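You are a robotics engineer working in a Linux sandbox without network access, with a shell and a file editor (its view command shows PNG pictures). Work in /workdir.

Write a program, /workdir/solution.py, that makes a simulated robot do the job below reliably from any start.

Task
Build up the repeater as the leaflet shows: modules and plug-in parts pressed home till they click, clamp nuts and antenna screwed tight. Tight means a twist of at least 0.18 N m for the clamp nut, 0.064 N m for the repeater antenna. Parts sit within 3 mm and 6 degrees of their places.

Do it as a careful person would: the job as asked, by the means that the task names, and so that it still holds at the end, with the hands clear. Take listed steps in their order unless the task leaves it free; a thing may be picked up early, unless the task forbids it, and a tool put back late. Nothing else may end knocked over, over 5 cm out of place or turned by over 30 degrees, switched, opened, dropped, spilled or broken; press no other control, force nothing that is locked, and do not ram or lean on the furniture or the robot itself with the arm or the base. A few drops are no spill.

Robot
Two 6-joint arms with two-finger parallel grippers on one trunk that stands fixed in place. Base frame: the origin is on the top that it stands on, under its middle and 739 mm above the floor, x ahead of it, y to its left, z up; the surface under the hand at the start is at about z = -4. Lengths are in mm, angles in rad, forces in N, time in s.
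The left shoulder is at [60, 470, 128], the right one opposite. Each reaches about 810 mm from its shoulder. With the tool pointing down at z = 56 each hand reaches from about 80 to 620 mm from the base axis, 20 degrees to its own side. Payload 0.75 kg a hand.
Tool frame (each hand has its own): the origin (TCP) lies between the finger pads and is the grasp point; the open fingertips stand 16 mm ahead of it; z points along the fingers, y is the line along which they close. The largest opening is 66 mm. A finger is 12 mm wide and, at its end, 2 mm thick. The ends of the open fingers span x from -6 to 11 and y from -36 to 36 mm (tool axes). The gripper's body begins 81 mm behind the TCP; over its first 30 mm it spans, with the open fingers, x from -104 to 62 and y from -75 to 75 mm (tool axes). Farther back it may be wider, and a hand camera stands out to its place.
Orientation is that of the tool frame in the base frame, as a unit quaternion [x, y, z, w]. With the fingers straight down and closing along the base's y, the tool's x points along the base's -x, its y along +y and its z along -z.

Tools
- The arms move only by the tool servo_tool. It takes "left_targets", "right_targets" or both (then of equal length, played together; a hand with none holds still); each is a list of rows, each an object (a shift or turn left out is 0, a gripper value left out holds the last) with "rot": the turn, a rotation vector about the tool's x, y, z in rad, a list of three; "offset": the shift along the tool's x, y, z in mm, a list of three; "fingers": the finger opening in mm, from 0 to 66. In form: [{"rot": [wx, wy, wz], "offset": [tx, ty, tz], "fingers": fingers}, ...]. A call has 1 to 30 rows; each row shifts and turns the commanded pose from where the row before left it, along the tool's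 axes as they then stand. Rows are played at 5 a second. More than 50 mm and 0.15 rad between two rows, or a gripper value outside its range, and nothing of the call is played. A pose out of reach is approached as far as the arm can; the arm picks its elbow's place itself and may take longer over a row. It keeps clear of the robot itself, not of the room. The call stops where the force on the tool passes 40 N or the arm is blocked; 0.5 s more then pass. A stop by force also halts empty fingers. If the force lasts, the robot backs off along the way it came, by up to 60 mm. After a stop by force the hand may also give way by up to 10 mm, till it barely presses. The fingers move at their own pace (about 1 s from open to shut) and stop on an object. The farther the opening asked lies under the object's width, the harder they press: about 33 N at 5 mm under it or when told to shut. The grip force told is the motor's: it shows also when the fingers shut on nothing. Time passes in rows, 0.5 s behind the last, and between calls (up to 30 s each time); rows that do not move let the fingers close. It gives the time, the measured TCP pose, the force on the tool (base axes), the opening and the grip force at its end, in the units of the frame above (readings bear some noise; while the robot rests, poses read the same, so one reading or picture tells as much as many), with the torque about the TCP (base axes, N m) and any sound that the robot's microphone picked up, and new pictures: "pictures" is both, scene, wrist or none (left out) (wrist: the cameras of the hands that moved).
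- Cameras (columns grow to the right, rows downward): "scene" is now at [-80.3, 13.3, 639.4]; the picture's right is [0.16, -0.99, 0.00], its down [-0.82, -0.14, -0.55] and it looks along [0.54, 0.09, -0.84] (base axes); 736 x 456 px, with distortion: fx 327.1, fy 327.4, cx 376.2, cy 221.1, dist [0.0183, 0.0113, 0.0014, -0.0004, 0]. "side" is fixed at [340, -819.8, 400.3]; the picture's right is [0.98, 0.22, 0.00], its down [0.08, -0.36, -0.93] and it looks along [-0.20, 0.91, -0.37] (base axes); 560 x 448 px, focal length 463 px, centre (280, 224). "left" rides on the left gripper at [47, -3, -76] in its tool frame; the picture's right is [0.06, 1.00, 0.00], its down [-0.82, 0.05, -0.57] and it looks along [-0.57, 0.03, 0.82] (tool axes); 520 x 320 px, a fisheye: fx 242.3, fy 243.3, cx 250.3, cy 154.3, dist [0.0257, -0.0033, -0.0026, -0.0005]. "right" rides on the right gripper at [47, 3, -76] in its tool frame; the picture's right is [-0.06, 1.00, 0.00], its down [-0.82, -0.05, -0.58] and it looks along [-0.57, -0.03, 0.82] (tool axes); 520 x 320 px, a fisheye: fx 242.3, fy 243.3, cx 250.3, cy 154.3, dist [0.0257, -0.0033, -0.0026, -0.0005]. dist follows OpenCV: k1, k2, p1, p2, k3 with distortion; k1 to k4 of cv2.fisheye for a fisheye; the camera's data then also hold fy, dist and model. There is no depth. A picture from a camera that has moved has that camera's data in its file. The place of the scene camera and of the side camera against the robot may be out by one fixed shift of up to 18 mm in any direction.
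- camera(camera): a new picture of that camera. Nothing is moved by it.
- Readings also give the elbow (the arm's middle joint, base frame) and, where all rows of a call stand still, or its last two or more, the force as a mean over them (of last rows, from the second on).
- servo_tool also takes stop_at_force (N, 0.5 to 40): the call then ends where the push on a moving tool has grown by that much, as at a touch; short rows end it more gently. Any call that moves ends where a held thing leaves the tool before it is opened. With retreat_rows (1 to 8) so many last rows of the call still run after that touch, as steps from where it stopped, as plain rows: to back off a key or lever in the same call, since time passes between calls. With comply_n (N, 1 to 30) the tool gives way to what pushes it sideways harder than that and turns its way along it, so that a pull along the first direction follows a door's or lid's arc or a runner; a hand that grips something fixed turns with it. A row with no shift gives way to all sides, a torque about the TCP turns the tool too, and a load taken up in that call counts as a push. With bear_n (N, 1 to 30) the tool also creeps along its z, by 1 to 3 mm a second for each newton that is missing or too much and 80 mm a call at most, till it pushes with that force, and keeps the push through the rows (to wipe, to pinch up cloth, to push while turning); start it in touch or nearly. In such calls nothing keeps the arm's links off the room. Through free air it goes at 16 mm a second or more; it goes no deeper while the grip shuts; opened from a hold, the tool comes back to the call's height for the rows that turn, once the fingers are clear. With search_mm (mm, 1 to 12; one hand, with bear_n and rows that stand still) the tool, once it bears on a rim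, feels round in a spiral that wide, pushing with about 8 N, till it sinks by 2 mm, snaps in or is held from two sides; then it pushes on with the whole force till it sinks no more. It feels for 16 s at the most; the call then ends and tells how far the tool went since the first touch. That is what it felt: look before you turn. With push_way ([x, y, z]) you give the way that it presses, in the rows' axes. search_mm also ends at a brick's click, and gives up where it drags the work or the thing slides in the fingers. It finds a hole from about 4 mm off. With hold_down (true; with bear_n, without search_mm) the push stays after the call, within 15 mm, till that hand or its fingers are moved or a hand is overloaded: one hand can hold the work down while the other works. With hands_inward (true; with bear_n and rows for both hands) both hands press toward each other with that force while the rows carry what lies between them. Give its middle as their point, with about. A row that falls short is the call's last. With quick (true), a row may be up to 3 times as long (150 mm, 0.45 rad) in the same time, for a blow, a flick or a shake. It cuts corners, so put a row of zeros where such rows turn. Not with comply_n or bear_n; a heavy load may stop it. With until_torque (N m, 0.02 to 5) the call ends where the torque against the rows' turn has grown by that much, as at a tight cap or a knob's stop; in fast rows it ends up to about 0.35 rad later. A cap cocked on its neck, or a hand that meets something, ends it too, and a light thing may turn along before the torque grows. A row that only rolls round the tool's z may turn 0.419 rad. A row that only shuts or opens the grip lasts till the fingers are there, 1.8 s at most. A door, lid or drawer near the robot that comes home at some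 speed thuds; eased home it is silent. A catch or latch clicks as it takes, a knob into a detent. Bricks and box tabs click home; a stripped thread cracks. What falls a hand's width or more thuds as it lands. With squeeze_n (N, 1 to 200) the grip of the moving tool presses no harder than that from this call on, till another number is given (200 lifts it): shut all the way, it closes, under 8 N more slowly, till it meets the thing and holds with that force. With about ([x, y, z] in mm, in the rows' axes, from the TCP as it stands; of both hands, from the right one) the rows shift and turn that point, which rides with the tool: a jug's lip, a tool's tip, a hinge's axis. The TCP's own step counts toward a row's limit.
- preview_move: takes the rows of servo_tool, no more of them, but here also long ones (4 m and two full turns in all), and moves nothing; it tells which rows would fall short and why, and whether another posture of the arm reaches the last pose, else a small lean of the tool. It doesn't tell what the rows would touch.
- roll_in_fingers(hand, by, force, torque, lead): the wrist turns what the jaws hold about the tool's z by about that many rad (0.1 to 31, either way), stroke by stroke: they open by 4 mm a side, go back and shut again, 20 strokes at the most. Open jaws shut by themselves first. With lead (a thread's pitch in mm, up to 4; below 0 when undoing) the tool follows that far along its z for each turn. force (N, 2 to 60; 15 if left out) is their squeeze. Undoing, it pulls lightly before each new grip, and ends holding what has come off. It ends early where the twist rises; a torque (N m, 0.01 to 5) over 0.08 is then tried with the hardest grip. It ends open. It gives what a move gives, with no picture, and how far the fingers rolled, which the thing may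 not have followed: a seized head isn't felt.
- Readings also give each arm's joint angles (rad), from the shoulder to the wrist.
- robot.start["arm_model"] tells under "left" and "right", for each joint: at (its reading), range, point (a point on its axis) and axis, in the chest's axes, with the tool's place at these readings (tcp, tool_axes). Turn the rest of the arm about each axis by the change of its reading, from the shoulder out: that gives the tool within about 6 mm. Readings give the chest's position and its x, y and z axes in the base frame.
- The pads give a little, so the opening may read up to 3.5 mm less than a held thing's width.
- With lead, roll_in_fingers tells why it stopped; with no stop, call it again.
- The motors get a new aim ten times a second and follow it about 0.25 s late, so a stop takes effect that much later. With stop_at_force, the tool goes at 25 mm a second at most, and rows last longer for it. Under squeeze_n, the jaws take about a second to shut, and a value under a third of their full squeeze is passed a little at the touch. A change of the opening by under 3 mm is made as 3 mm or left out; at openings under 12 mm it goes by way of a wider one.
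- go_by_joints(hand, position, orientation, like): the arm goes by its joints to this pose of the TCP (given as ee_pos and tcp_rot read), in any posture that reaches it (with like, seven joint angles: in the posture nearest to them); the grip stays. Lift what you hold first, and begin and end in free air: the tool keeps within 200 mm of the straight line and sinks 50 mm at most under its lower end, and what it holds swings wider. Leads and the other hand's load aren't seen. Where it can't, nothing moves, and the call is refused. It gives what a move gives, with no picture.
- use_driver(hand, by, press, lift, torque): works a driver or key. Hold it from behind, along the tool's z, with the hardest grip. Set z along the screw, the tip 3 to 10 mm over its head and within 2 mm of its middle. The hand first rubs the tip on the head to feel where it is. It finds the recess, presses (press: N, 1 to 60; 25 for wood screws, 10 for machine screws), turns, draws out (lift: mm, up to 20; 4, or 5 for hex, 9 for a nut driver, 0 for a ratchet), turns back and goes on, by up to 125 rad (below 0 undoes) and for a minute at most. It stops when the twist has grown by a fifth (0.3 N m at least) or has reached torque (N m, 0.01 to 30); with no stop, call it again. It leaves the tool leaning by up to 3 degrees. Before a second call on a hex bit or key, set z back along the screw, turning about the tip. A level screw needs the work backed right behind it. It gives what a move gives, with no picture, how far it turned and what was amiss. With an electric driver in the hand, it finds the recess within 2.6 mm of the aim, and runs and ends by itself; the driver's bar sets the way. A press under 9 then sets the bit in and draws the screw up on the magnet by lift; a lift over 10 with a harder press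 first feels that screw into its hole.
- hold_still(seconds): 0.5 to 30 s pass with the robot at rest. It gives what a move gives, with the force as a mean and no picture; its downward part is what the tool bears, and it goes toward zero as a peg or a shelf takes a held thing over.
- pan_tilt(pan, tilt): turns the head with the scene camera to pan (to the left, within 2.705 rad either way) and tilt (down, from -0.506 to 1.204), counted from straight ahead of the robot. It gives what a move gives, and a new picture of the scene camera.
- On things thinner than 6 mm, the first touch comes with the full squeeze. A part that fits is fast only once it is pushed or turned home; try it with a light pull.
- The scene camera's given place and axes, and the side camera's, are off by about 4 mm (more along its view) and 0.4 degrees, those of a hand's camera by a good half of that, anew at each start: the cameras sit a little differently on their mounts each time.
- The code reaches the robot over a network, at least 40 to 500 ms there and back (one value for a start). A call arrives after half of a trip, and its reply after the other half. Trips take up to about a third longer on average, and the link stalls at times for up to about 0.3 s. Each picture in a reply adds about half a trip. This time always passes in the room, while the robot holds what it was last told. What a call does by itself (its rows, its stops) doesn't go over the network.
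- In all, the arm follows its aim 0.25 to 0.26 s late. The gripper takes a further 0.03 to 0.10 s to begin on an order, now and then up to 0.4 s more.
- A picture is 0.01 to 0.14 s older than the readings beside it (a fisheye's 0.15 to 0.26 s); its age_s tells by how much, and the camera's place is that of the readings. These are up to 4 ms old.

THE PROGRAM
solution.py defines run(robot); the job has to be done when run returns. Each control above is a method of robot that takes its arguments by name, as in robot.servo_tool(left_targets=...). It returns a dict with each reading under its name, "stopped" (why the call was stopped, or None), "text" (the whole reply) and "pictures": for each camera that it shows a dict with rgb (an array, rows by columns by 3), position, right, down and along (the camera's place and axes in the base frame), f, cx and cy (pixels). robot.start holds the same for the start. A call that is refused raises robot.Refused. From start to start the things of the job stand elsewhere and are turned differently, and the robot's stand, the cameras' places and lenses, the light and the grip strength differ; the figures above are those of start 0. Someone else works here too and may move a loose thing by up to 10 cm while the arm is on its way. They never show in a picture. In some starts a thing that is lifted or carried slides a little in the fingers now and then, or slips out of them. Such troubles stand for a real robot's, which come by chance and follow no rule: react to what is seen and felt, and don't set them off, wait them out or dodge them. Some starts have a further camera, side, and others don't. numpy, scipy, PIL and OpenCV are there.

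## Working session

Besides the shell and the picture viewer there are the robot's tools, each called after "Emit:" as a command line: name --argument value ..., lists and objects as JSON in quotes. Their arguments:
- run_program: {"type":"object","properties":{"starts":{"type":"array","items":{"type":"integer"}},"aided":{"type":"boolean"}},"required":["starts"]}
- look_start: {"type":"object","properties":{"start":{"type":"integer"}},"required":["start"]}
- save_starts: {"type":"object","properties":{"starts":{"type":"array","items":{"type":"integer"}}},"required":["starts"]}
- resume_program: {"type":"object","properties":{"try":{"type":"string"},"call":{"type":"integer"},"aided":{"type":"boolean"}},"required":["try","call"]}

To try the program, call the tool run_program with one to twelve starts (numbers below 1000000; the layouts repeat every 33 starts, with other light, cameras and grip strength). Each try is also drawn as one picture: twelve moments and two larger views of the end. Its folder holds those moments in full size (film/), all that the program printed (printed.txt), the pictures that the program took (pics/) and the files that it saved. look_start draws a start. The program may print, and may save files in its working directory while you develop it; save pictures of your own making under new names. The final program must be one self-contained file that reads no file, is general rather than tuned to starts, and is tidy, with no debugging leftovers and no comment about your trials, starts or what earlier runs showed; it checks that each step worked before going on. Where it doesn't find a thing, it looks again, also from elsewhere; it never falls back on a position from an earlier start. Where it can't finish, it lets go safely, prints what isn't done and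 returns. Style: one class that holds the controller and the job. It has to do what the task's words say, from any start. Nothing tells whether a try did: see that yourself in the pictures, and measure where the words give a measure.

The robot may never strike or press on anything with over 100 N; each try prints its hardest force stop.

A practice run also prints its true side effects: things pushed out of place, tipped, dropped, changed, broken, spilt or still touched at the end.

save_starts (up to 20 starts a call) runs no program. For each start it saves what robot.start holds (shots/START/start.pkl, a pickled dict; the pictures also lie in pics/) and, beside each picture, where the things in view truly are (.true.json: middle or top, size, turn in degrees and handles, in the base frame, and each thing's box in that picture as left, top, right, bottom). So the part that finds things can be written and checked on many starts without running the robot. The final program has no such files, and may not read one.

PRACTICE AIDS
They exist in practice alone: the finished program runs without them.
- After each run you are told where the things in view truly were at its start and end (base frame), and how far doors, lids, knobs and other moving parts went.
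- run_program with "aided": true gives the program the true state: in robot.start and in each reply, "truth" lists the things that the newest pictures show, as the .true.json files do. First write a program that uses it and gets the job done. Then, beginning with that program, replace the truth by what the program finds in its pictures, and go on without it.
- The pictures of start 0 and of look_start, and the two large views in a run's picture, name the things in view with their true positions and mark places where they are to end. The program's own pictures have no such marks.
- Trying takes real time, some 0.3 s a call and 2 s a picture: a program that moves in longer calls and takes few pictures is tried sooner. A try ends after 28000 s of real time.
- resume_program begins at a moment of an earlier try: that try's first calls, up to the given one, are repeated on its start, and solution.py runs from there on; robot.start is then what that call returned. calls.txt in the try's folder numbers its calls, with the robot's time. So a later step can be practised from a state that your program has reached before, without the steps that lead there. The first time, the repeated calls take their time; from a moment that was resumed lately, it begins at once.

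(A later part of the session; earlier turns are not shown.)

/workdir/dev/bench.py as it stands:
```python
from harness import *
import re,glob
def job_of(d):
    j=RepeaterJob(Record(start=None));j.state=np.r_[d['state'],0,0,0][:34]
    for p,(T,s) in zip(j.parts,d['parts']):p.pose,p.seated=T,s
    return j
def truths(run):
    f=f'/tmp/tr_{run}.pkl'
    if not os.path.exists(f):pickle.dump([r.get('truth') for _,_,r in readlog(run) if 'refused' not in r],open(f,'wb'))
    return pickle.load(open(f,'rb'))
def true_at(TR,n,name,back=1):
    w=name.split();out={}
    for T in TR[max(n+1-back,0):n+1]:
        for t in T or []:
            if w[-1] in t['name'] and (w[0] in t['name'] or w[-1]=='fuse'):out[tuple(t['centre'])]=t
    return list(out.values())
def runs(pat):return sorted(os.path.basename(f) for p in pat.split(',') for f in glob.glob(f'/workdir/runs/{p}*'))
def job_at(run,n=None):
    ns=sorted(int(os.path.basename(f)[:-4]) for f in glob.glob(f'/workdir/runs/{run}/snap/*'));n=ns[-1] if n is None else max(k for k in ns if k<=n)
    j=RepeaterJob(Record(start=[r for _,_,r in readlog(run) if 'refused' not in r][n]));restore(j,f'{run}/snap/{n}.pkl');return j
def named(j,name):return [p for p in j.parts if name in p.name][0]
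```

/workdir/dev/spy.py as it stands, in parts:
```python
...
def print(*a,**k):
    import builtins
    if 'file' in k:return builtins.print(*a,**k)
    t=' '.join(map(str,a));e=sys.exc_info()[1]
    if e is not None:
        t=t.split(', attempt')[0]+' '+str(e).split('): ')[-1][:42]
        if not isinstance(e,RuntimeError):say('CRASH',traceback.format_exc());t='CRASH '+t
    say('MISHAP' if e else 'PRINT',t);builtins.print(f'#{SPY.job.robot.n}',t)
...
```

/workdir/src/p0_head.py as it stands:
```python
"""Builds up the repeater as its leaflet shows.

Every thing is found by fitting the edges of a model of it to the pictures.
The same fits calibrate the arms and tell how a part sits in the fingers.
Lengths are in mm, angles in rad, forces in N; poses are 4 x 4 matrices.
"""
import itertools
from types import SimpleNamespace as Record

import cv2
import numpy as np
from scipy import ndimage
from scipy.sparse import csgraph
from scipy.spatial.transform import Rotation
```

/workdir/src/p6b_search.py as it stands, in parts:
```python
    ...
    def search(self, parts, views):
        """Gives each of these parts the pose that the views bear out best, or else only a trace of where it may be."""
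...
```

```bash
cd /workdir; grep -n "antenna" src/p0_head.py src/p4_things.py src/p5_kit.py src/p7_plan.py src/p9_job.py src/p6_class.py | cut -c1-220; grep -n "LANDINGS" -A3 src/p6_class.py src/p5_kit.py src/p0_head.py | head; cat src/p9_job.py
```

```text
src/p5_kit.py:35:         "knob": (2, 0.2, (0.5, 0.5, 1)), "key": (4, 0.15, (0.5, 1, 0.7)), "antenna": (3.5, 0.12, (1, 1, 1))}
src/p5_kit.py:148:def antenna():
src/p5_kit.py:153:    part = part_of("antenna", "antenna", "dark", shape, SOCKET, 9, grasps, [ON_BACK], 24)
src/p5_kit.py:178:            knob(), plan_key(), antenna()]
src/p7_plan.py:116:        points = place(part.pose, part.middle if part.kind == "antenna" else body.mean(0)) + np.outer((0, -0.2, 0.2), longest)
src/p6_class.py:17:LANDINGS = {**dict.fromkeys(PLUGS, (6, 7)), "module": (6, 1), "bar": (6, 1), "nut": (2, 1), "antenna": (7, 2)}
src/p6_class.py:18:TORQUES, PITCH, STROKE = {"nut": 0.18, "antenna": 0.064}, 1.0, 5.3
src/p6_class.py:17:LANDINGS = {**dict.fromkeys(PLUGS, (6, 7)), "module": (6, 1), "bar": (6, 1), "nut": (2, 1), "antenna": (7, 2)}
src/p6_class.py-18-TORQUES, PITCH, STROKE = {"nut": 0.18, "antenna": 0.064}, 1.0, 5.3
src/p6_class.py-19-# Points of the bench that each hand looks at in a survey, and its bearing in degrees.
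src/p6_class.py-20-OUTLOOKS = {"right": [(330, -150, 0), (150, 30, 180), (300, 160, 120), (390, 240, 40), (420, 10, 90)],

    # ------------------------------------------------------------ the whole job

    def back_off(self):
        """After a mishap: frees the busy hand, and sets down what it holds."""
        hand, part = self.busy, self.held
        if hand is None:
            return
        self.relax(hand)
        if part and self.opening(hand) < 3:
            part.pose, self.held = self.tool(hand) @ self.grip, None
            middle = place(part.pose, part.middle)
            part.pose[:3, 3] += on_top(middle[None], self.supports(part))[0] + 10 * EZ - middle
        elif part and self.clicked:
            self.let_go(hand, 0)
        close = self.room_at(hand, self.joints(hand), self.opening(hand), self.bodies()) < 10
        if self.held:
            if close:
                self.glide(hand, leaned(hand, shift(z=part.lift - 10) @ self.tool(hand)), 6)
            self.lay_down(part, hand)
        elif close:
            self.fingers(hand, min(self.opening(hand) + 4, OPEN))
            self.glide(hand, leaned(hand, self.tool(hand) @ shift(z=-STANDOFF)), 6)

    def set_aside(self, part):
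        """Moves a loose part into the open; gives whether there was a way to."""
        move = self.plan(part, aside=True)
        if move:
            self.pick(part, move)
            self.put(part, move.hand, move.stop)
        return bool(move)

    def uncover(self, part):
        """Sets loose parts that lie on this one, or on its trace, aside; gives whether there were any."""
        moved = False
        for other in self.parts:
            pose = part.trace if part.pose is None else part.pose
            if other is part or other.seated or other.pose is None or pose is None:
                continue
            if part.pose is None and np.median(other.size) < 0.7 * np.median(part.size):
                continue
            if (clearance(balls_at(other.pose, other.balls), [(part.model, pose)]) < 12
                    and self.inspect(other, []) and (part.pose is None or lies_on(other, part))):
                moved |= self.set_aside(other)
        return moved

    def fetch(self, part):
        """Takes the part up so that it can be seated, if need be by way of the table; gives the hand."""
        for _ in range(7):
            move = self.plan(part)
            if move is None:
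                self.drag(part)
                self.locate(part)
                continue
            self.pick(part, move)
            if move.stop is None:
                return move.hand
            self.put(part, move.hand, move.stop)
        raise RuntimeError("no grasp leads to its place")

    def install(self, part):
        """Takes a part from wherever it is to its seat and makes it fast."""
        if not self.clicked:
            self.uncover(part)
            self.locate(part)
            if self.uncover(part) or (not part.sure and self.set_aside(part)):
                self.locate(part)
            if not self.in_seat(part):
                self.insert(part, self.fetch(part))
        if part.kind in TORQUES:
            self.screw(part)
        elif part.kind != "bar" and not self.clicked:
            self.press(part)
        part.pose, part.seated, self.clicked = self.chassis() @ part.seat, True, False

    def attempt(self, what, step, *arguments):
        """Does a step, and anew after each mishap; gives whether it got done."""
        for count in range(ATTEMPTS):
            try:
                if count:
                    self.back_off()
                step(*arguments)
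                return True
            except (RuntimeError, ValueError, IndexError, cv2.error, self.robot.Refused) as trouble:
                print(f"{what}, attempt {count + 1}: {trouble}")
        return False

    def withdraw(self):
        self.back_off()
        self.park()

    def build(self):
        """Fits the parts in the leaflet's order, as far as it gets, and takes the hands away."""
        self.find_mounts()
        if self.attempt("looking round", self.take_stock):
            for part in self.parts:
                if not self.attempt(part.name, self.install, part):
                    break
        if not self.attempt("withdrawing", self.withdraw):
            print("Not done: taking the hands away.")
        undone = [part.name for part in self.parts if not part.seated]
        print(f"Not done: {', '.join(undone)}." if undone else "The repeater is built up.")


def run(robot):
    RepeaterJob(robot).build()
```

```bash
cd /workdir/dev; grep -n "def runs" -A8 bench.py; sed -n 140,160p ../src/p5_kit.py; cat > ant.py <<'E'
from bench import *
D=[]
for run in runs(sys.argv[1]):
    name='';tilt=None
    for l in open(f'/workdir/runs/{run}/dbg.txt'):
        m=re.match(r'#(\d+) \d+ +(.*)',l)
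        if not m:continue
        n,s=int(m[1]),m[2]
        if s.startswith('BEGIN'):name=s[6:].strip();cur=None
        if 'antenna' not in name:continue
        if s.startswith('PLAN'):
            tilt=re.search(r'(-?\d+)>(-?\d+)',s);tilt=tilt[0] if tilt else None;slid=0
        if s.startswith('SLID'):slid+=1
        v=np.array([float(x) for x in re.findall(r'-?\d+\.?\d*',s)])
        if s.startswith('miss'):cur=[run[-3:],n,tilt,slid,v[:6],' IN ' in s,v[8],v[-1],None,''];D.append(cur)
        elif cur and s.startswith('check_seat') and cur[8] is None:cur[8]=v[[0,2,3,4]]
        elif cur and s.startswith('MISHAP'):cur[9]+=s[-20:]
np.set_printoptions(precision=1,suppress=True)
for d in D:print(d[0],d[1],d[2],'S'*d[3],d[4][:5],'IN' if d[5] else 'out',d[6],d[7],d[8],d[9])
E
python ant.py '03[012367]*' | cut -c1-150
```

```text
17:def runs(pat):return sorted(os.path.basename(f) for p in pat.split(',') for f in glob.glob(f'/workdir/runs/{p}*'))
18-def job_at(run,n=None):
19-    ns=sorted(int(os.path.basename(f)[:-4]) for f in glob.glob(f'/workdir/runs/{run}/snap/*'));n=ns[-1] if n is None else max(k for k in ns if k<=n)
20-    j=RepeaterJob(Record(start=[r for _,_,r in readlog(run) if 'refused' not in r][n]));restore(j,f'{run}/snap/{n}.pkl');return j
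21-def named(j,name):return [p for p in j.parts if name in p.name][0]
    part = part_of(name, "nut", "light", shape, (x, POST_Y, MODULE_TOP + 10), STUD_TOP - MODULE_TOP - 10, grasps,
                   [UPRIGHT, UPSIDE_DOWN, ON_BACK, ON_FRONT, turn("x", 0.75), turn("x", -0.75)], 24)
    part.rests, part.stands = part.rests[:3], part.rests[3:]
    # Bare metal is light only where it mirrors a lamp.
    part.tints.append("warm")
    return part


def antenna():
    body = rod((15.8, 15, 12.5, 11.7), (0, 24, 38, 84), "dark")
    body.edges = body.edges[body.edges[:, 8] < 0.5]
    shape = model(body, disc(at(0, 0, 84), 11.5, "any"))
    grasps = [pinches(ACROSS_X, 12, [(0, 0, 60), (0, 0, 45)], range(-75, 76, 15), [3])]
    part = part_of("antenna", "antenna", "dark", shape, SOCKET, 9, grasps, [ON_BACK], 24)
    part.stands = [shift(z=-12), *shift(z=-12) @ turn("z", np.arange(0, 360, 60) * DEG) @ turn("x", 0.11)]
    part.holder = TRAY_AT + (90, 80, 0)
    return part


def clamp_bar():
    shape = model(oblong(at(0, 0, 10), 255.5, 15.4, "light"), solid((-128, -8, 0), (128, 8, 10)),
283 725 -15>-15  [0.  0.7 4.1 1.5 0.4] IN 14.9 2.4 [ 0.7 -0.1  0.5  4.6] 
284 715 -15>-15 S [ 1.1  2.8  8.1 -0.4 -0.1] out 18.6 7.2 None 
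284 720 -15>-15 S [ 1.3  1.9  8.3  0.1 -0.7] out 15.7 7.0 None 
284 725 -15>-15 SS [ 0.2  0.1  4.4  0.9 -1.6] IN 11.4 3.7 [0.8 0.1 0.1 6.2] 
288 1154 -31>60 SS [ 0.8 -0.7  6.6  2.4  0.1] out 9.8 5.1 None 
288 1159 -31>60 SS [-1.7  3.   7.9 -1.8 -0.4] out 10.9 9.0 None 
288 1164 -31>60 SS [ 0.3 -0.   5.4  2.1  0.2] out 8.9 2.9 None 
288 1169 -31>60 SS [ 0.5 -0.1  5.7  2.1  0. ] out 10.3 4.2 None 
288 1174 -31>60 SS [-1.5  2.8  8.2 -1.7 -0.2] out 11.5 8.1 None 
288 1179 -31>60 SS [ 0.3 -0.9  7.1  1.  -0.6] out 10.4 7.2 None 
288 1184 -31>60 SS [-0.5  6.   8.   2.6  0.4] out 11.4 5.5 None 
288 1189 -31>60 SS [-1.4  2.2  6.4  0.6 -0.5] out 11.7 6.9 None 
288 1194 -31>60 SS [ 1.3  2.6  6.6  0.4 -0.3] out 9.0 5.2 None 
288 1199 -31>60 SS [-1.7 -0.   8.5  2.7 -1.1] out 12.5 5.3 None 
288 1204 -31>60 SSS [ 0.4 -2.3 -4.2 -0.3 -0.4] out 12.2 7.1 None 
288 1209 -31>60 SSS [ 3.2  1.2 -4.2 -0.1 -0.1] out 5.0 -5.2 None 
288 1214 -31>60 SSS [ 1.1  2.  -4.8  0.5 -0.4] out 5.4 -5.7 None 
288 1219 -31>60 SSS [-0.7 -3.5 -4.   0.1 -0.4] out 5.0 -5.3 None na it does not go in
288 1246 -31>60 S [ 2.1  1.   9.8 -0.5  0.8] out 13.0 6.7 None 
288 1251 -31>60 S [ 0.5  0.6  4.3  1.3 -0.9] IN 13.3 3.9 [0.9 0.5 0.4 4.3] 
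290 739 -15>-15 S [-0.   0.5  4.1  1.  -0.3] IN 11.8 3.1 [0.8 0.2 1.1 3. ] 
291 798 -14>-15 S [0.3 3.2 5.  1.1 0.1] out 15.3 4.6 None 
291 803 -14>-15 SS [-0.9 -4.   8.6 -2.  -0.1] out 15.1 7.6 None 
291 808 -14>-15 SS [ 0.5  0.4  6.1 -1.7  0.3] out 16.5 3.8 None 
291 813 -14>-15 SSS [ 0.2 -1.   1.5  1.1  0.3] IN 11.1 4.7 [0.8 0.3 0.1 5.6] 
293 711 -15>-15 S [ 0.5  0.7  3.5  1.6 -0.9] IN 6.3 2.0 [0.6 0.2 0.9 4.4] 
294 708 -15>-15 S [ 0.1  3.3  5.9 -0.3  0.3] out 16.8 3.9 None 
294 713 -15>-15 S [-0.4 -2.5 10.1 -1.8 -0.3] out 17.3 8.6 None 
294 718 -15>-15 SS [ 0.1 -0.2  4.4 -1.   0.5] IN 15.4 4.2 [0.8 0.3 0.4 6.5] 
295 710 -15>-15  [-1.2  1.7  8.9 -0.  -0.5] out 16.5 8.2 None 
295 715 -15>-15 S [-1.1 -2.1  9.  -0.1  0.5] out 10.7 8.0 None 
295 720 -15>-15 S [ 0.3  0.3  5.5  1.6 -0.7] out 6.6 3.9 None 
295 725 -15>-15 SS [ 0.4  0.8  5.   1.6 -0.3] IN 8.4 4.3 [ 0.8 -0.  -0.1  7.7] 
296 748 -15>-15 S [ 0.3  0.4  7.1 -2.6  0.3] out 17.4 7.7 None 
296 753 -15>-15 S [-0.7 -1.8 10.9  0.2 -0.1] out 17.7 10.7 None 
296 758 -15>-15 SS [-0.9  1.8 10.8 -1.6  0.6] out 19.4 11.3 None 
296 763 -15>-15 SS [ 0.4 -1.  11.   0.3  0.5] out 17.5 9.0 None 
296 768 -15>-15 SSS [ 0.6  3.3  7.4 -0.3 -0.1] out 15.6 7.1 None 
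296 773 -15>-15 SSS [-0.7 -2.  11.6 -1.6  0.6] out 17.3 9.7 None 
296 778 -15>-15 SSSS [-1.1  5.5 11.7  2.9 -0.2] out 12.0 10.1 None 
296 783 -15>-15 SSSSS [-0.  -3.3 11.8 -3.2  0.5] out 18.3 10.4 None 
296 788 -15>-15 SSSSS [-2.2 -0.3 12.1 -0.5  0. ] out 15.6 8.9 None 
296 793 -15>-15 SSSSS [ 0.4 -0.8 12.   0.3  0.5] out 16.0 8.6 None 
296 798 -15>-15 SSSSS [-0.1  3.2 12.2  0.6  0.9] out 15.4 10.2 None 
296 803 -15>-15 SSSSS [ 0.6 -1.9 12.1  0.3  0.3] out 15.4 8.8 None 
296 808 -15>-15 SSSSSS [ 0.9  5.   8.1  1.2 -0.1] out 13.1 6.4 None 
296 813 -15>-15 SSSSSSS [ 1.4 -5.2 12.5 -3.   0.6] out 16.4 9.7 None na it does not go in
296 835 -31>60 S [ 0.2  0.3  6.2  1.4 -1.3] out 11.4 5.4 None 
296 840 -31>60 SS [ 0.2  0.5  6.1  1.4 -1.5] out 12.6 5.4 None 
296 845 -31>60 SS [ 0.2  0.4  7.1  1.3 -1.6] out 10.9 5.1 None 
296 850 -31>60 SSS [ 0.   0.1  7.1  1.2 -1.5] out 14.8 6.0 None 
296 855 -31>60 SSS [ 0.1  0.1  7.3  1.3 -1.4] out 14.7 5.8 None 
296 860 -31>60 SSS [ 0.   0.1  7.2  1.2 -1.3] out 14.8 5.9 None 
296 865 -31>60 SSSS [-0.4 -0.1  7.6  1.3 -1.1] out 13.9 6.0 None 
296 870 -31>60 SSSS [-0.1  0.1  7.8  1.4 -1.2] out 14.3 6.6 None 
296 875 -31>60 SSSS [-0.2  0.2  7.8  1.2 -1. ] out 13.4 6.7 None 
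296 880 -31>60 SSSS [-1.8 -1.7  8.1  0.   0. ] out 14.0 6.7 None 
296 885 -31>60 SSSSS [-0.4  0.   7.6  1.3 -1. ] out 12.3 6.8 None 
296 890 -31>60 SSSSS [-0.3 -0.2  8.   1.2 -1. ] out 14.8 6.7 None 
296 895 -31>60 SSSSS [-0.1 -0.1  7.7  1.1 -0.9] out 14.2 6.9 None 
296 900 -31>60 SSSSSS [-0.4 -0.   8.3  1.2 -0.9] out 15.8 6.9 None na it does not go in
296 922 -32>60 S [-0.1  0.1  5.9  1.6 -1.4] out 13.1 5.2 None 
296 927 -32>60 SS [-0.   0.2  6.1  1.4 -1.3] out 12.7 4.9 None 
296 932 -32>60 SS [ 2.6  3.2 10.1  0.9 -0.5] out 15.6 8.8 None 
296 937 -32>60 SS [-0.4 -1.9 10.3  0.7 -0.7] out 14.3 7.7 None 
296 942 -32>60 SS [ 2.1  1.4  9.9  0.6 -0.4] out 14.2 7.4 None 
296 947 -32>60 SS [-0.   0.2  6.5  1.4 -1.6] out 9.3 3.6 None 
296 952 -32>60 SS [ 1.1  1.3 10.2  1.1 -0.5] out 13.1 7.5 None 
296 957 -32>60 SSS [ 0.1  0.2  6.9  1.6 -1.7] out 12.1 4.0 None 
296 962 -32>60 SSS [ 3.1 -0.1 10.7  0.6 -0.7] out 13.1 8.0 None 
296 967 -32>60 SSS [-0.   2.9 10.9  0.7 -0.9] out 15.4 7.9 None 
296 972 -32>60 SSS [-0.1  0.1  7.1  1.4 -1.5] out 10.8 5.1 None 
296 977 -32>60 SSSS [-0.1  0.2  7.   1.3 -1.5] out 9.8 4.2 None 
296 982 -32>60 SSSS [ 2.2 -0.5 11.1  0.7 -0.5] out 15.1 7.4 None 
296 987 -32>60 SSSS [-0.2  0.1  7.3  1.4 -1.5] out 9.6 3.9 None na it does not go in
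296 1013 -31>60  [1.2 2.4 9.5 0.2 0.3] out 9.0 8.3 None 
296 1018 -31>60  [ 0.2 -0.2  5.5  1.5 -0.8] out 8.6 4.0 None 
296 1023 -31>60  [-0.7  1.2  9.6  0.7 -0.5] out 11.1 7.6 None 
296 1028 -31>60  [ 0.7 -2.5  9.6  0.6  0.1] out 10.1 7.9 None 
296 1033 -31>60  [ 0.7  3.7  9.4 -0.4 -0.4] out 7.5 7.6 None 
296 1038 -31>60  [-0.  -2.3  9.6  0.2  0.4] out 12.3 7.6 None 
296 1043 -31>60  [ 0.4 -0.1  5.8  1.5 -1. ] out 9.3 4.1 None 
296 1048 -31>60  [ 0.6 -0.2  5.5  1.4 -0.9] out 8.6 3.8 None 
296 1053 -31>60  [ 0.4  2.2  9.6  0.7 -1. ] out 10.1 7.4 None 
296 1058 -31>60  [ 0.6 -0.1  5.2  1.4 -0.9] IN 7.3 3.8 [0.9 0.1 0.1 5.5] 
265 783 -15>-15 S [-1.1  1.1  2.9  0.4  0.9] IN 6.8 0.5 [ 0.7 -0.8  1.   4.7] 
268 731 -15>-15  [-2.2 -2.1  4.8 -0.4  0.5] out 11.9 2.6 None 
268 736 -15>-15 S [ 2.4  3.   7.9  1.6 -1.3] out 15.9 6.7 None 
268 741 -15>-15 S [ 0.8  0.3  3.2  0.6 -0.8] IN 12.4 1.2 [0.7 0.2 0.2 5.1] 
269 720 -15>-15  [-0.2  0.2  6.7 -1.4 -0.4] IN 11.7 2.8 [0.8 0.2 0.1 5.8] 
271 724 -15>-15 S [ 0.  -0.7  4.1 -1.6  0.3] IN 9.8 2.9 [ 0.7  0.3 -0.3  5.7] ot stand in its seat
272 822 -15>-15 S [ 0.2  1.1  4.   1.5 -0.7] IN 13.6 1.9 [0.7 2.6 4.7 4.3] ot stand in its seat
282 683 -15>-15  [ 0.2 -0.9  3.  -0.4 -0.3] IN 13.9 2.3 [ 0.8  0.4 -4.5  5.8] ot stand in its seat
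286 725 -15>-15 S [ 0.  -0.3  4.6 -2.   0.5] IN 12.3 3.4 [ 0.8 -0.   0.5  6.4] 
292 734 -15>-15 S [-0.1 -0.2  4.5 -1.8 -0. ] IN 13.4 3.4 [ 0.8 -0.   0.3  6.2] 
297 742 -15>-15  [ 0.3  0.5  4.2  1.7 -0.7] IN 12.7 2.2 [0.8 0.5 1.3 2.8] 
299 731 -10>-15 SSS [ 0.2  0.6  6.7 -2.3  0.2] IN 8.9 4.3 [0.7 0.1 1.1 8.9] 
303 704 -15>-15 S [ 0.3  0.2  5.8 -2.   0.2] IN 15.0 3.5 [0.8 0.2 0.4 7.1] 
306 724 -15>-15  [ 1.3  0.6  7.7  0.1 -0.4] out 13.4 6.3 None 
306 729 -15>-15 S [ 0.1 -0.6  3.  -0.   0.3] IN 7.6 1.7 [ 0.8  0.5 -0.3  5.1] 
308 657 -15>-15 S [ 0.  -0.4  4.7 -1.7  0.2] IN 11.0 3.2 [0.6 0.4 6.3 5.7] 
309 677 -11>-15 S [ 0.4  0.6  7.3 -2.3  0.1] IN 13.9 5.4 [ 0.6 -0.4  6.   4.2] 
310 750 -15>-15  [ 0.  -0.5  3.9 -1.   0.3] IN 10.7 1.8 [0.8 0.1 0.6 6.9] 
311 757 -15>-15  [-2.3 -1.4  4.4 -0.4  0.4] out 10.3 2.9 None 
311 762 -15>-15  [ 1.7  1.5  7.8 -0.4  0.1] out 15.5 5.7 None 
311 767 -15>-15  [ 0.7  0.7  8.1  0.3 -0.6] out 16.1 5.7 None 
311 772 -15>-15  [-2.4 -1.2  4.3 -0.1  0.7] out 13.2 2.1 None 
311 777 -15>-15 S [ 2.4  2.2  7.8  1.2 -1.6] out 16.4 6.6 None 
311 782 -15>-15 S [ 0.1 -0.1  4.5  0.6 -1.3] IN 7.5 0.9 [ 0.8 -0.3 -0.3  8.1] 
298 982 -15>-15 S [-1.4  1.3  2.3  0.4  1.3] IN 6.0 2.3 [ 0.7 -6.4  3.8  5.6] 
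300 717 -15>-15 S [ 0.1 -0.2  4.7 -1.3  0.2] IN 12.6 3.4 [0.8 0.2 0.6 7.6] ot stand in its seat
302 683 -15>-15 S [ 0.3 -0.2  5.1 -1.6  0.2] IN 14.0 3.9 [0.8 0.5 5.  0.2] 
312 681 -15>-15  [-0.1 -1.5  8.2 -0.6 -0. ] out 16.9 6.2 None 
312 686 -15>-15 S [ 0.1 -0.6  3.5 -1.   0.6] IN 14.3 2.4 [ 0.8 -0.   0.2  5.3] 
313 843 -15>-15 S [-0.2 -0.5  4.9 -1.6  0.1] IN 10.9 2.3 [ 0.8 -0.  -0.2  5.9] 
314 733 -15>-15 SS [ 0.1 -0.   4.8 -1.4  0.2] IN 14.0 3.4 [ 0.6  0.8 -4.5  3.1] 
318 804 -15>-15  [-0.1 -0.7  2.6  0.1  0.1] IN 12.0 2.3 [ 0.8  0.4  4.3 -2. ] 
320 715 -15>-15 SS [ 0.1  0.   5.1 -1.5  0.4] IN 13.3 3.9 [ 0.8  0.2 -0.9  2.2] 
321 858 -30>-30 SS [ 1.  -2.6  2.8 -1.2 -0.4] out 4.3 1.0 None 
321 863 -30>-30 SS [-2.1  4.3  7.9  2.2  0.7] out 10.6 4.6 None 
321 868 -30>-30 SS [ 1.1 -2.7  2.9 -1.1 -0.5] out 12.4 2.2 None 
321 873 -30>-30 SS [-2.   5.8  8.   2.6  1.1] out 9.0 4.3 None 
321 878 -30>-30 SS [ 1.2 -2.7  3.  -1.  -0.5] out 1.8 2.7 None 
321 883 -30>-30 SS [-3.3  4.4  6.4  1.5  0.5] out 10.9 3.6 None 
321 888 -30>-30 SS [ 1.2 -0.3  6.5 -1.1 -0.8] IN 10.4 3.2 [ 0.9 -1.2  1.   3.3] 
322 738 -15>-15 S [ 0.2  0.1  5.4 -2.   0.3] IN 10.8 3.2 [ 0.8 -0.1  4.5  0.1] 
325 866 -15>-15  [ 0.1  3.4  6.  -0.2  0.3] out 14.9 5.3 None 
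325 871 -15>-15 S [-0.6 -1.7  9.2  0.5 -0.5] out 16.8 7.9 None 
325 876 -15>-15 S [-0.2 -3.  10.3 -2.8  0.4] out 16.1 6.7 None 
325 881 -15>-15 SS [-0.1  6.2  3.5  4.3  0.6] out 12.4 2.9 None 
325 886 -15>-15 SSS [-0.7 -5.7 13.1 -8.2  0.3] out 13.6 3.8 None 
325 891 -15>-15 SSSS [ 0.4  3.2  8.3 -1.1  0. ] out 13.0 4.1 None 
325 896 -15>-15 SSSS [-0.  -4.3 12.3 -1.7  0.1] out 15.4 7.1 None 
325 901 -15>-15 SSSSS [-0.4 -4.9  9.3 -6.4  0.8] out 13.4 4.2 None 
325 906 -15>-15 SSSSS [-0.4 -0.5 12.9  0.7  0.2] out 14.3 8.2 None 
325 911 -15>-15 SSSSSS [-0.5  3.9 13.3  0.   0.8] out 15.0 8.0 None 
325 916 -15>-15 SSSSSSS [ 0.2  1.1  9.3 -1.7  0.3] out 13.0 4.5 None 
325 921 -15>-15 SSSSSSS [ 1.2 -2.3 13.3 -1.  -0.1] out 15.3 9.1 None 
325 926 -15>-15 SSSSSSSS [-3.5 -0.9 14.  -0.5  0.3] out 14.8 8.2 None 
325 931 -15>-15 SSSSSSSS [ 1.  -1.6 13.9 -1.   0.6] out 15.0 10.0 None na it does not go in
325 958 -31>60 SS [-0.3 -0.5  7.3  1.7 -0.9] IN 10.3 5.0 [ 0.8  0.1 -0.1  5.4] 
369 755 -15>-15 S [ 0.2 -0.4  4.6 -1.3  0.2] IN 8.1 2.7 [ 0.6  0.3 -0.2  5.6] 
372 682 -15>-15  [-0.6 -0.4  7.  -0.9 -0.2] IN 9.0 2.7 [ 0.8  0.6 -0.2  5.6] 
373 723 -15>-15 S [ 0.2  1.8  9.4  0.1 -0.5] out 14.0 7.3 None 
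373 728 -15>-15 S [-0.2 -1.1  8.7  0.4 -0.5] out 15.2 5.9 None 
373 733 -15>-15 SS [ 0.  -0.   5.3 -1.8  0.6] IN 13.5 3.1 [0.8 0.4 0.4 6.7] 
379 739 -15>-15 S [ 0.2 -0.2  4.8 -1.2  0.4] IN 14.5 3.4 [0.8 0.3 0.3 5.8] 
382 783 -15>-15  [-0.4  0.7  6.5  0.1  0.3] IN 2.0 4.8 [0.7 0.1 1.3 2.9] 
383 714 -15>-15 S [ 0.7  0.3  4.   0.7 -1.6] IN 11.6 2.8 [ 0.9  0.  -0.2  7.2] 
389 759 -15>-15 SS [ 0.3  1.3  3.   0.7 -0.4] IN 13.8 1.1 [0.6 1.  6.9 1.9] 
390 747 -15>-15 S [ 0.3  0.1  4.7 -1.   0.2] IN 12.5 3.1 [0.8 0.4 0.3 5.9] 
392 695 -15>-15 S [-1.4 -2.3  4.3 -0.4  0.3] IN 13.9 2.9 [0.8 0.8 0.3 3.8] 
393 696 -15>-15 S [ 0.1  1.3  8.2 -1.4  0.1] out 15.9 5.2 None 
393 701 -15>-15 SS [ 0.4 -0.5  4.4 -1.4  0.1] IN 8.4 2.1 [ 0.7 -0.  -0.3  5.4] 
394 716 -15>-15 S [0.4 1.2 3.2 0.5 0.3] IN -4.1 2.4 [0.8 1.  1.7 1.7] 
395 725 -15>-15 S [ 0.1 -0.3  4.2 -1.2  0.2] IN 12.4 2.6 [ 0.8 -0.2  0.6  6.5] 
398 760 -15>-15 S [ 0.2 -0.1  5.  -2.1  0.1] IN 13.0 2.7 [ 0.9  0.3 -0.1  5.7] 
399 748 -15>-15 S [-0.2 -5.   5.4 -5.1  0.5] out 13.3 3.6 None 
399 753 -15>-15 SS [-1.2  2.3 10.3  0.4 -0.5] out 16.7 7.3 None 
399 758 -15>-15 SS [-0.   1.7 10.9  0.8  0.1] out 15.3 6.9 None 
399 763 -15>-15 SS [-1.  -1.  10.6  0.1  0.2] out 15.5 6.2 None 
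399 768 -15>-15 SS [ 0.2  0.5  6.8 -1.8  0.3] IN 11.9 4.0 [0.7 0.3 0.9 8.3] 
401 705 -15>-15 S [ 0.1  0.2  5.2 -1.3 -0. ] IN 16.5 6.9 [0.8 0.2 0.6 7.4] 
407 690 -15>-15 S [ 0.1 -0.4  3.8 -1.1  0.3] IN 13.6 2.1 [ 0.8  0.  -0.3  5. ] 
409 689 -15>-15  [-0.6 -1.2  8.6  0.2 -0.3] out 15.5 7.0 None 
409 694 -15>-15 S [ 0.6  2.6  8.8 -0.2  0.5] out 16.2 6.7 None 
409 699 -15>-15 S [ 0.1  0.4  5.6 -1.8  0.4] IN 10.7 2.5 [ 0.8  0.1 -1.1  8.2] 
410 703 -15>-15 S [ 0.3  0.5  4.9 -1.6  0.1] IN 13.1 3.2 [0.9 0.3 0.5 6.4] 
411 695 -15>-15 S [ 0.3  0.4  5.7 -2.2  0.3] IN 13.8 3.0 [ 0.7  0.6 -1.5  7.5] 
413 708 -15>-15 SS [ 0.4 -0.2  4.3 -1.3  0.4] IN 12.8 2.5 [ 0.8  0.2 -0.2  4.8] 
419 711 -15>-15 S [ 0.2  0.1  5.2 -1.3  0.2] IN 14.4 3.8 [0.7 0.2 0.6 7.2] 
420 781 -30>-30  [ 1.2 -0.1  8.1  0.2 -0.5] out 8.7 3.9 None 
420 786 -30>-30  [-0.5  1.   3.7  2.   0.9] IN 11.2 1.7 [ 0.8 -1.5  1.7  1.9] 
421 736 -15>-15 S [ 0.2  0.2  5.8 -2.1  0.2] IN 13.9 4.1 [0.7 0.5 0.7 7.7] 
424 906 -30>60 S [-1.7 -3.4  6.  -2.5  1.8] IN 9.6 5.3 [ 0.2 -6.8 -6.   2.3] ot stand in its seat
424 959 -31>60 S [-0.5  1.8  7.1  1.2  0.1] out 9.3 4.5 None 
424 964 -31>60 S [-0.2 -0.7  7.1 -0.  -0.1] IN 9.5 4.9 [ 0.3 -8.1  1.   5.5] ot stand in its seatit hangs by its edge
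424 1009 -31>60  [-0.6  0.5  2.7  0.8  0.4] IN 4.5 0.6 [ 0.8 -1.3  3.5  1.1] 
```

```bash
cd /workdir/dev; cat t69.py; cat bench.py; grep -n "def knob" -A16 ../src/p5_kit.py; grep -n ATTEMPTS ../src/*.py
```

```text
# t69.py RUN a b: replay inspects
from bench import *
run=sys.argv[1];a,b=map(int,sys.argv[2:4]);V=[]
for tag,n,d in readspy(run):
    if tag=='rec' and a<=n<=b:
        j=job_of(d);p=named(j,d['name']);V.append(fat(d['view']));r=recognise(V[-d['looks']:],p,d['feet'],d['reach'],j.hiders(p),d['guesses'])
        print(n,p.name,round(r.belief,2),r.sure,place(inverse(j.bench())@r.pose,p.middle).round(),r.pose[2,:3].round(1))
from harness import *
import re,glob
def job_of(d):
    j=RepeaterJob(Record(start=None));j.state=np.r_[d['state'],0,0,0][:34]
    for p,(T,s) in zip(j.parts,d['parts']):p.pose,p.seated=T,s
    return j
def truths(run):
    f=f'/tmp/tr_{run}.pkl'
    if not os.path.exists(f):pickle.dump([r.get('truth') for _,_,r in readlog(run) if 'refused' not in r],open(f,'wb'))
    return pickle.load(open(f,'rb'))
def true_at(TR,n,name,back=1):
    w=name.split();out={}
    for T in TR[max(n+1-back,0):n+1]:
        for t in T or []:
            if w[-1] in t['name'] and (w[0] in t['name'] or w[-1]=='fuse'):out[tuple(t['centre'])]=t
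    return list(out.values())
def runs(pat):return sorted(os.path.basename(f) for p in pat.split(',') for f in glob.glob(f'/workdir/runs/{p}*'))
def job_at(run,n=None):
    ns=sorted(int(os.path.basename(f)[:-4]) for f in glob.glob(f'/workdir/runs/{run}/snap/*'));n=ns[-1] if n is None else max(k for k in ns if k<=n)
    j=RepeaterJob(Record(start=[r for _,_,r in readlog(run) if 'refused' not in r][n]));restore(j,f'{run}/snap/{n}.pkl');return j
def named(j,name):return [p for p in j.parts if name in p.name][0]
124:def knob():
125-    grasps = [pinches(ACROSS_X, 20, [(0, 0, 9)], np.arange(-180, 180, 7.5), [4, 1])]
126-    body = rod(19.1, (0, 17), "dark")
127-    body.edges[abs(body.edges[:, 8]) > 0.5, 14] = PAINT_NAMES.index("glossy")
128-    return part_of("squelch knob", "knob", "dark", model(body), (BAYS["green"], REAR_Y, MODULE_TOP), 10, grasps,
129-                   [UPRIGHT, UPSIDE_DOWN, ON_BACK], 24)
130-
131-
132-def nut(name, x):
133-    shape = model(disc(at(0, 0, 14), 24.9, "any"), disc(at(0, 0, 14), 6, "dark"), disc(at(0, 0, 4), 24.9, "any", -EY),
134-                  disc(at(0, 0, 0), 13, "any", -EY), disc(at(0, 0, 0), 6, "dark", -EY),
135-                  solid((-12.5, -12.5, 4), (12.5, 12.5, 14)), solid((-6, -6, 0), (6, 6, 4)),
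136-                  mirrors=[band(24.9, (4, 14)), band(13, (0, 3.7))])
137-    angles = np.arange(-180, 180, 7.5)
138-    grasps = [pinches(ACROSS_X, 25, [(0, 0, 9)], angles, [3.5, 2]),
139-              pinches(ACROSS_X, 25, [(0, 0, 9)], angles[abs(np.sin(angles * DEG)) > 0.55], [0], cost=0.6)]
140-    part = part_of(name, "nut", "light", shape, (x, POST_Y, MODULE_TOP + 10), STUD_TOP - MODULE_TOP - 10, grasps,
../src/p6_class.py:14:REGRASP, ATTEMPTS, UNCLEAR = 4.0, 8, 0.4
../src/p9_job.py:78:        for count in range(ATTEMPTS):
```

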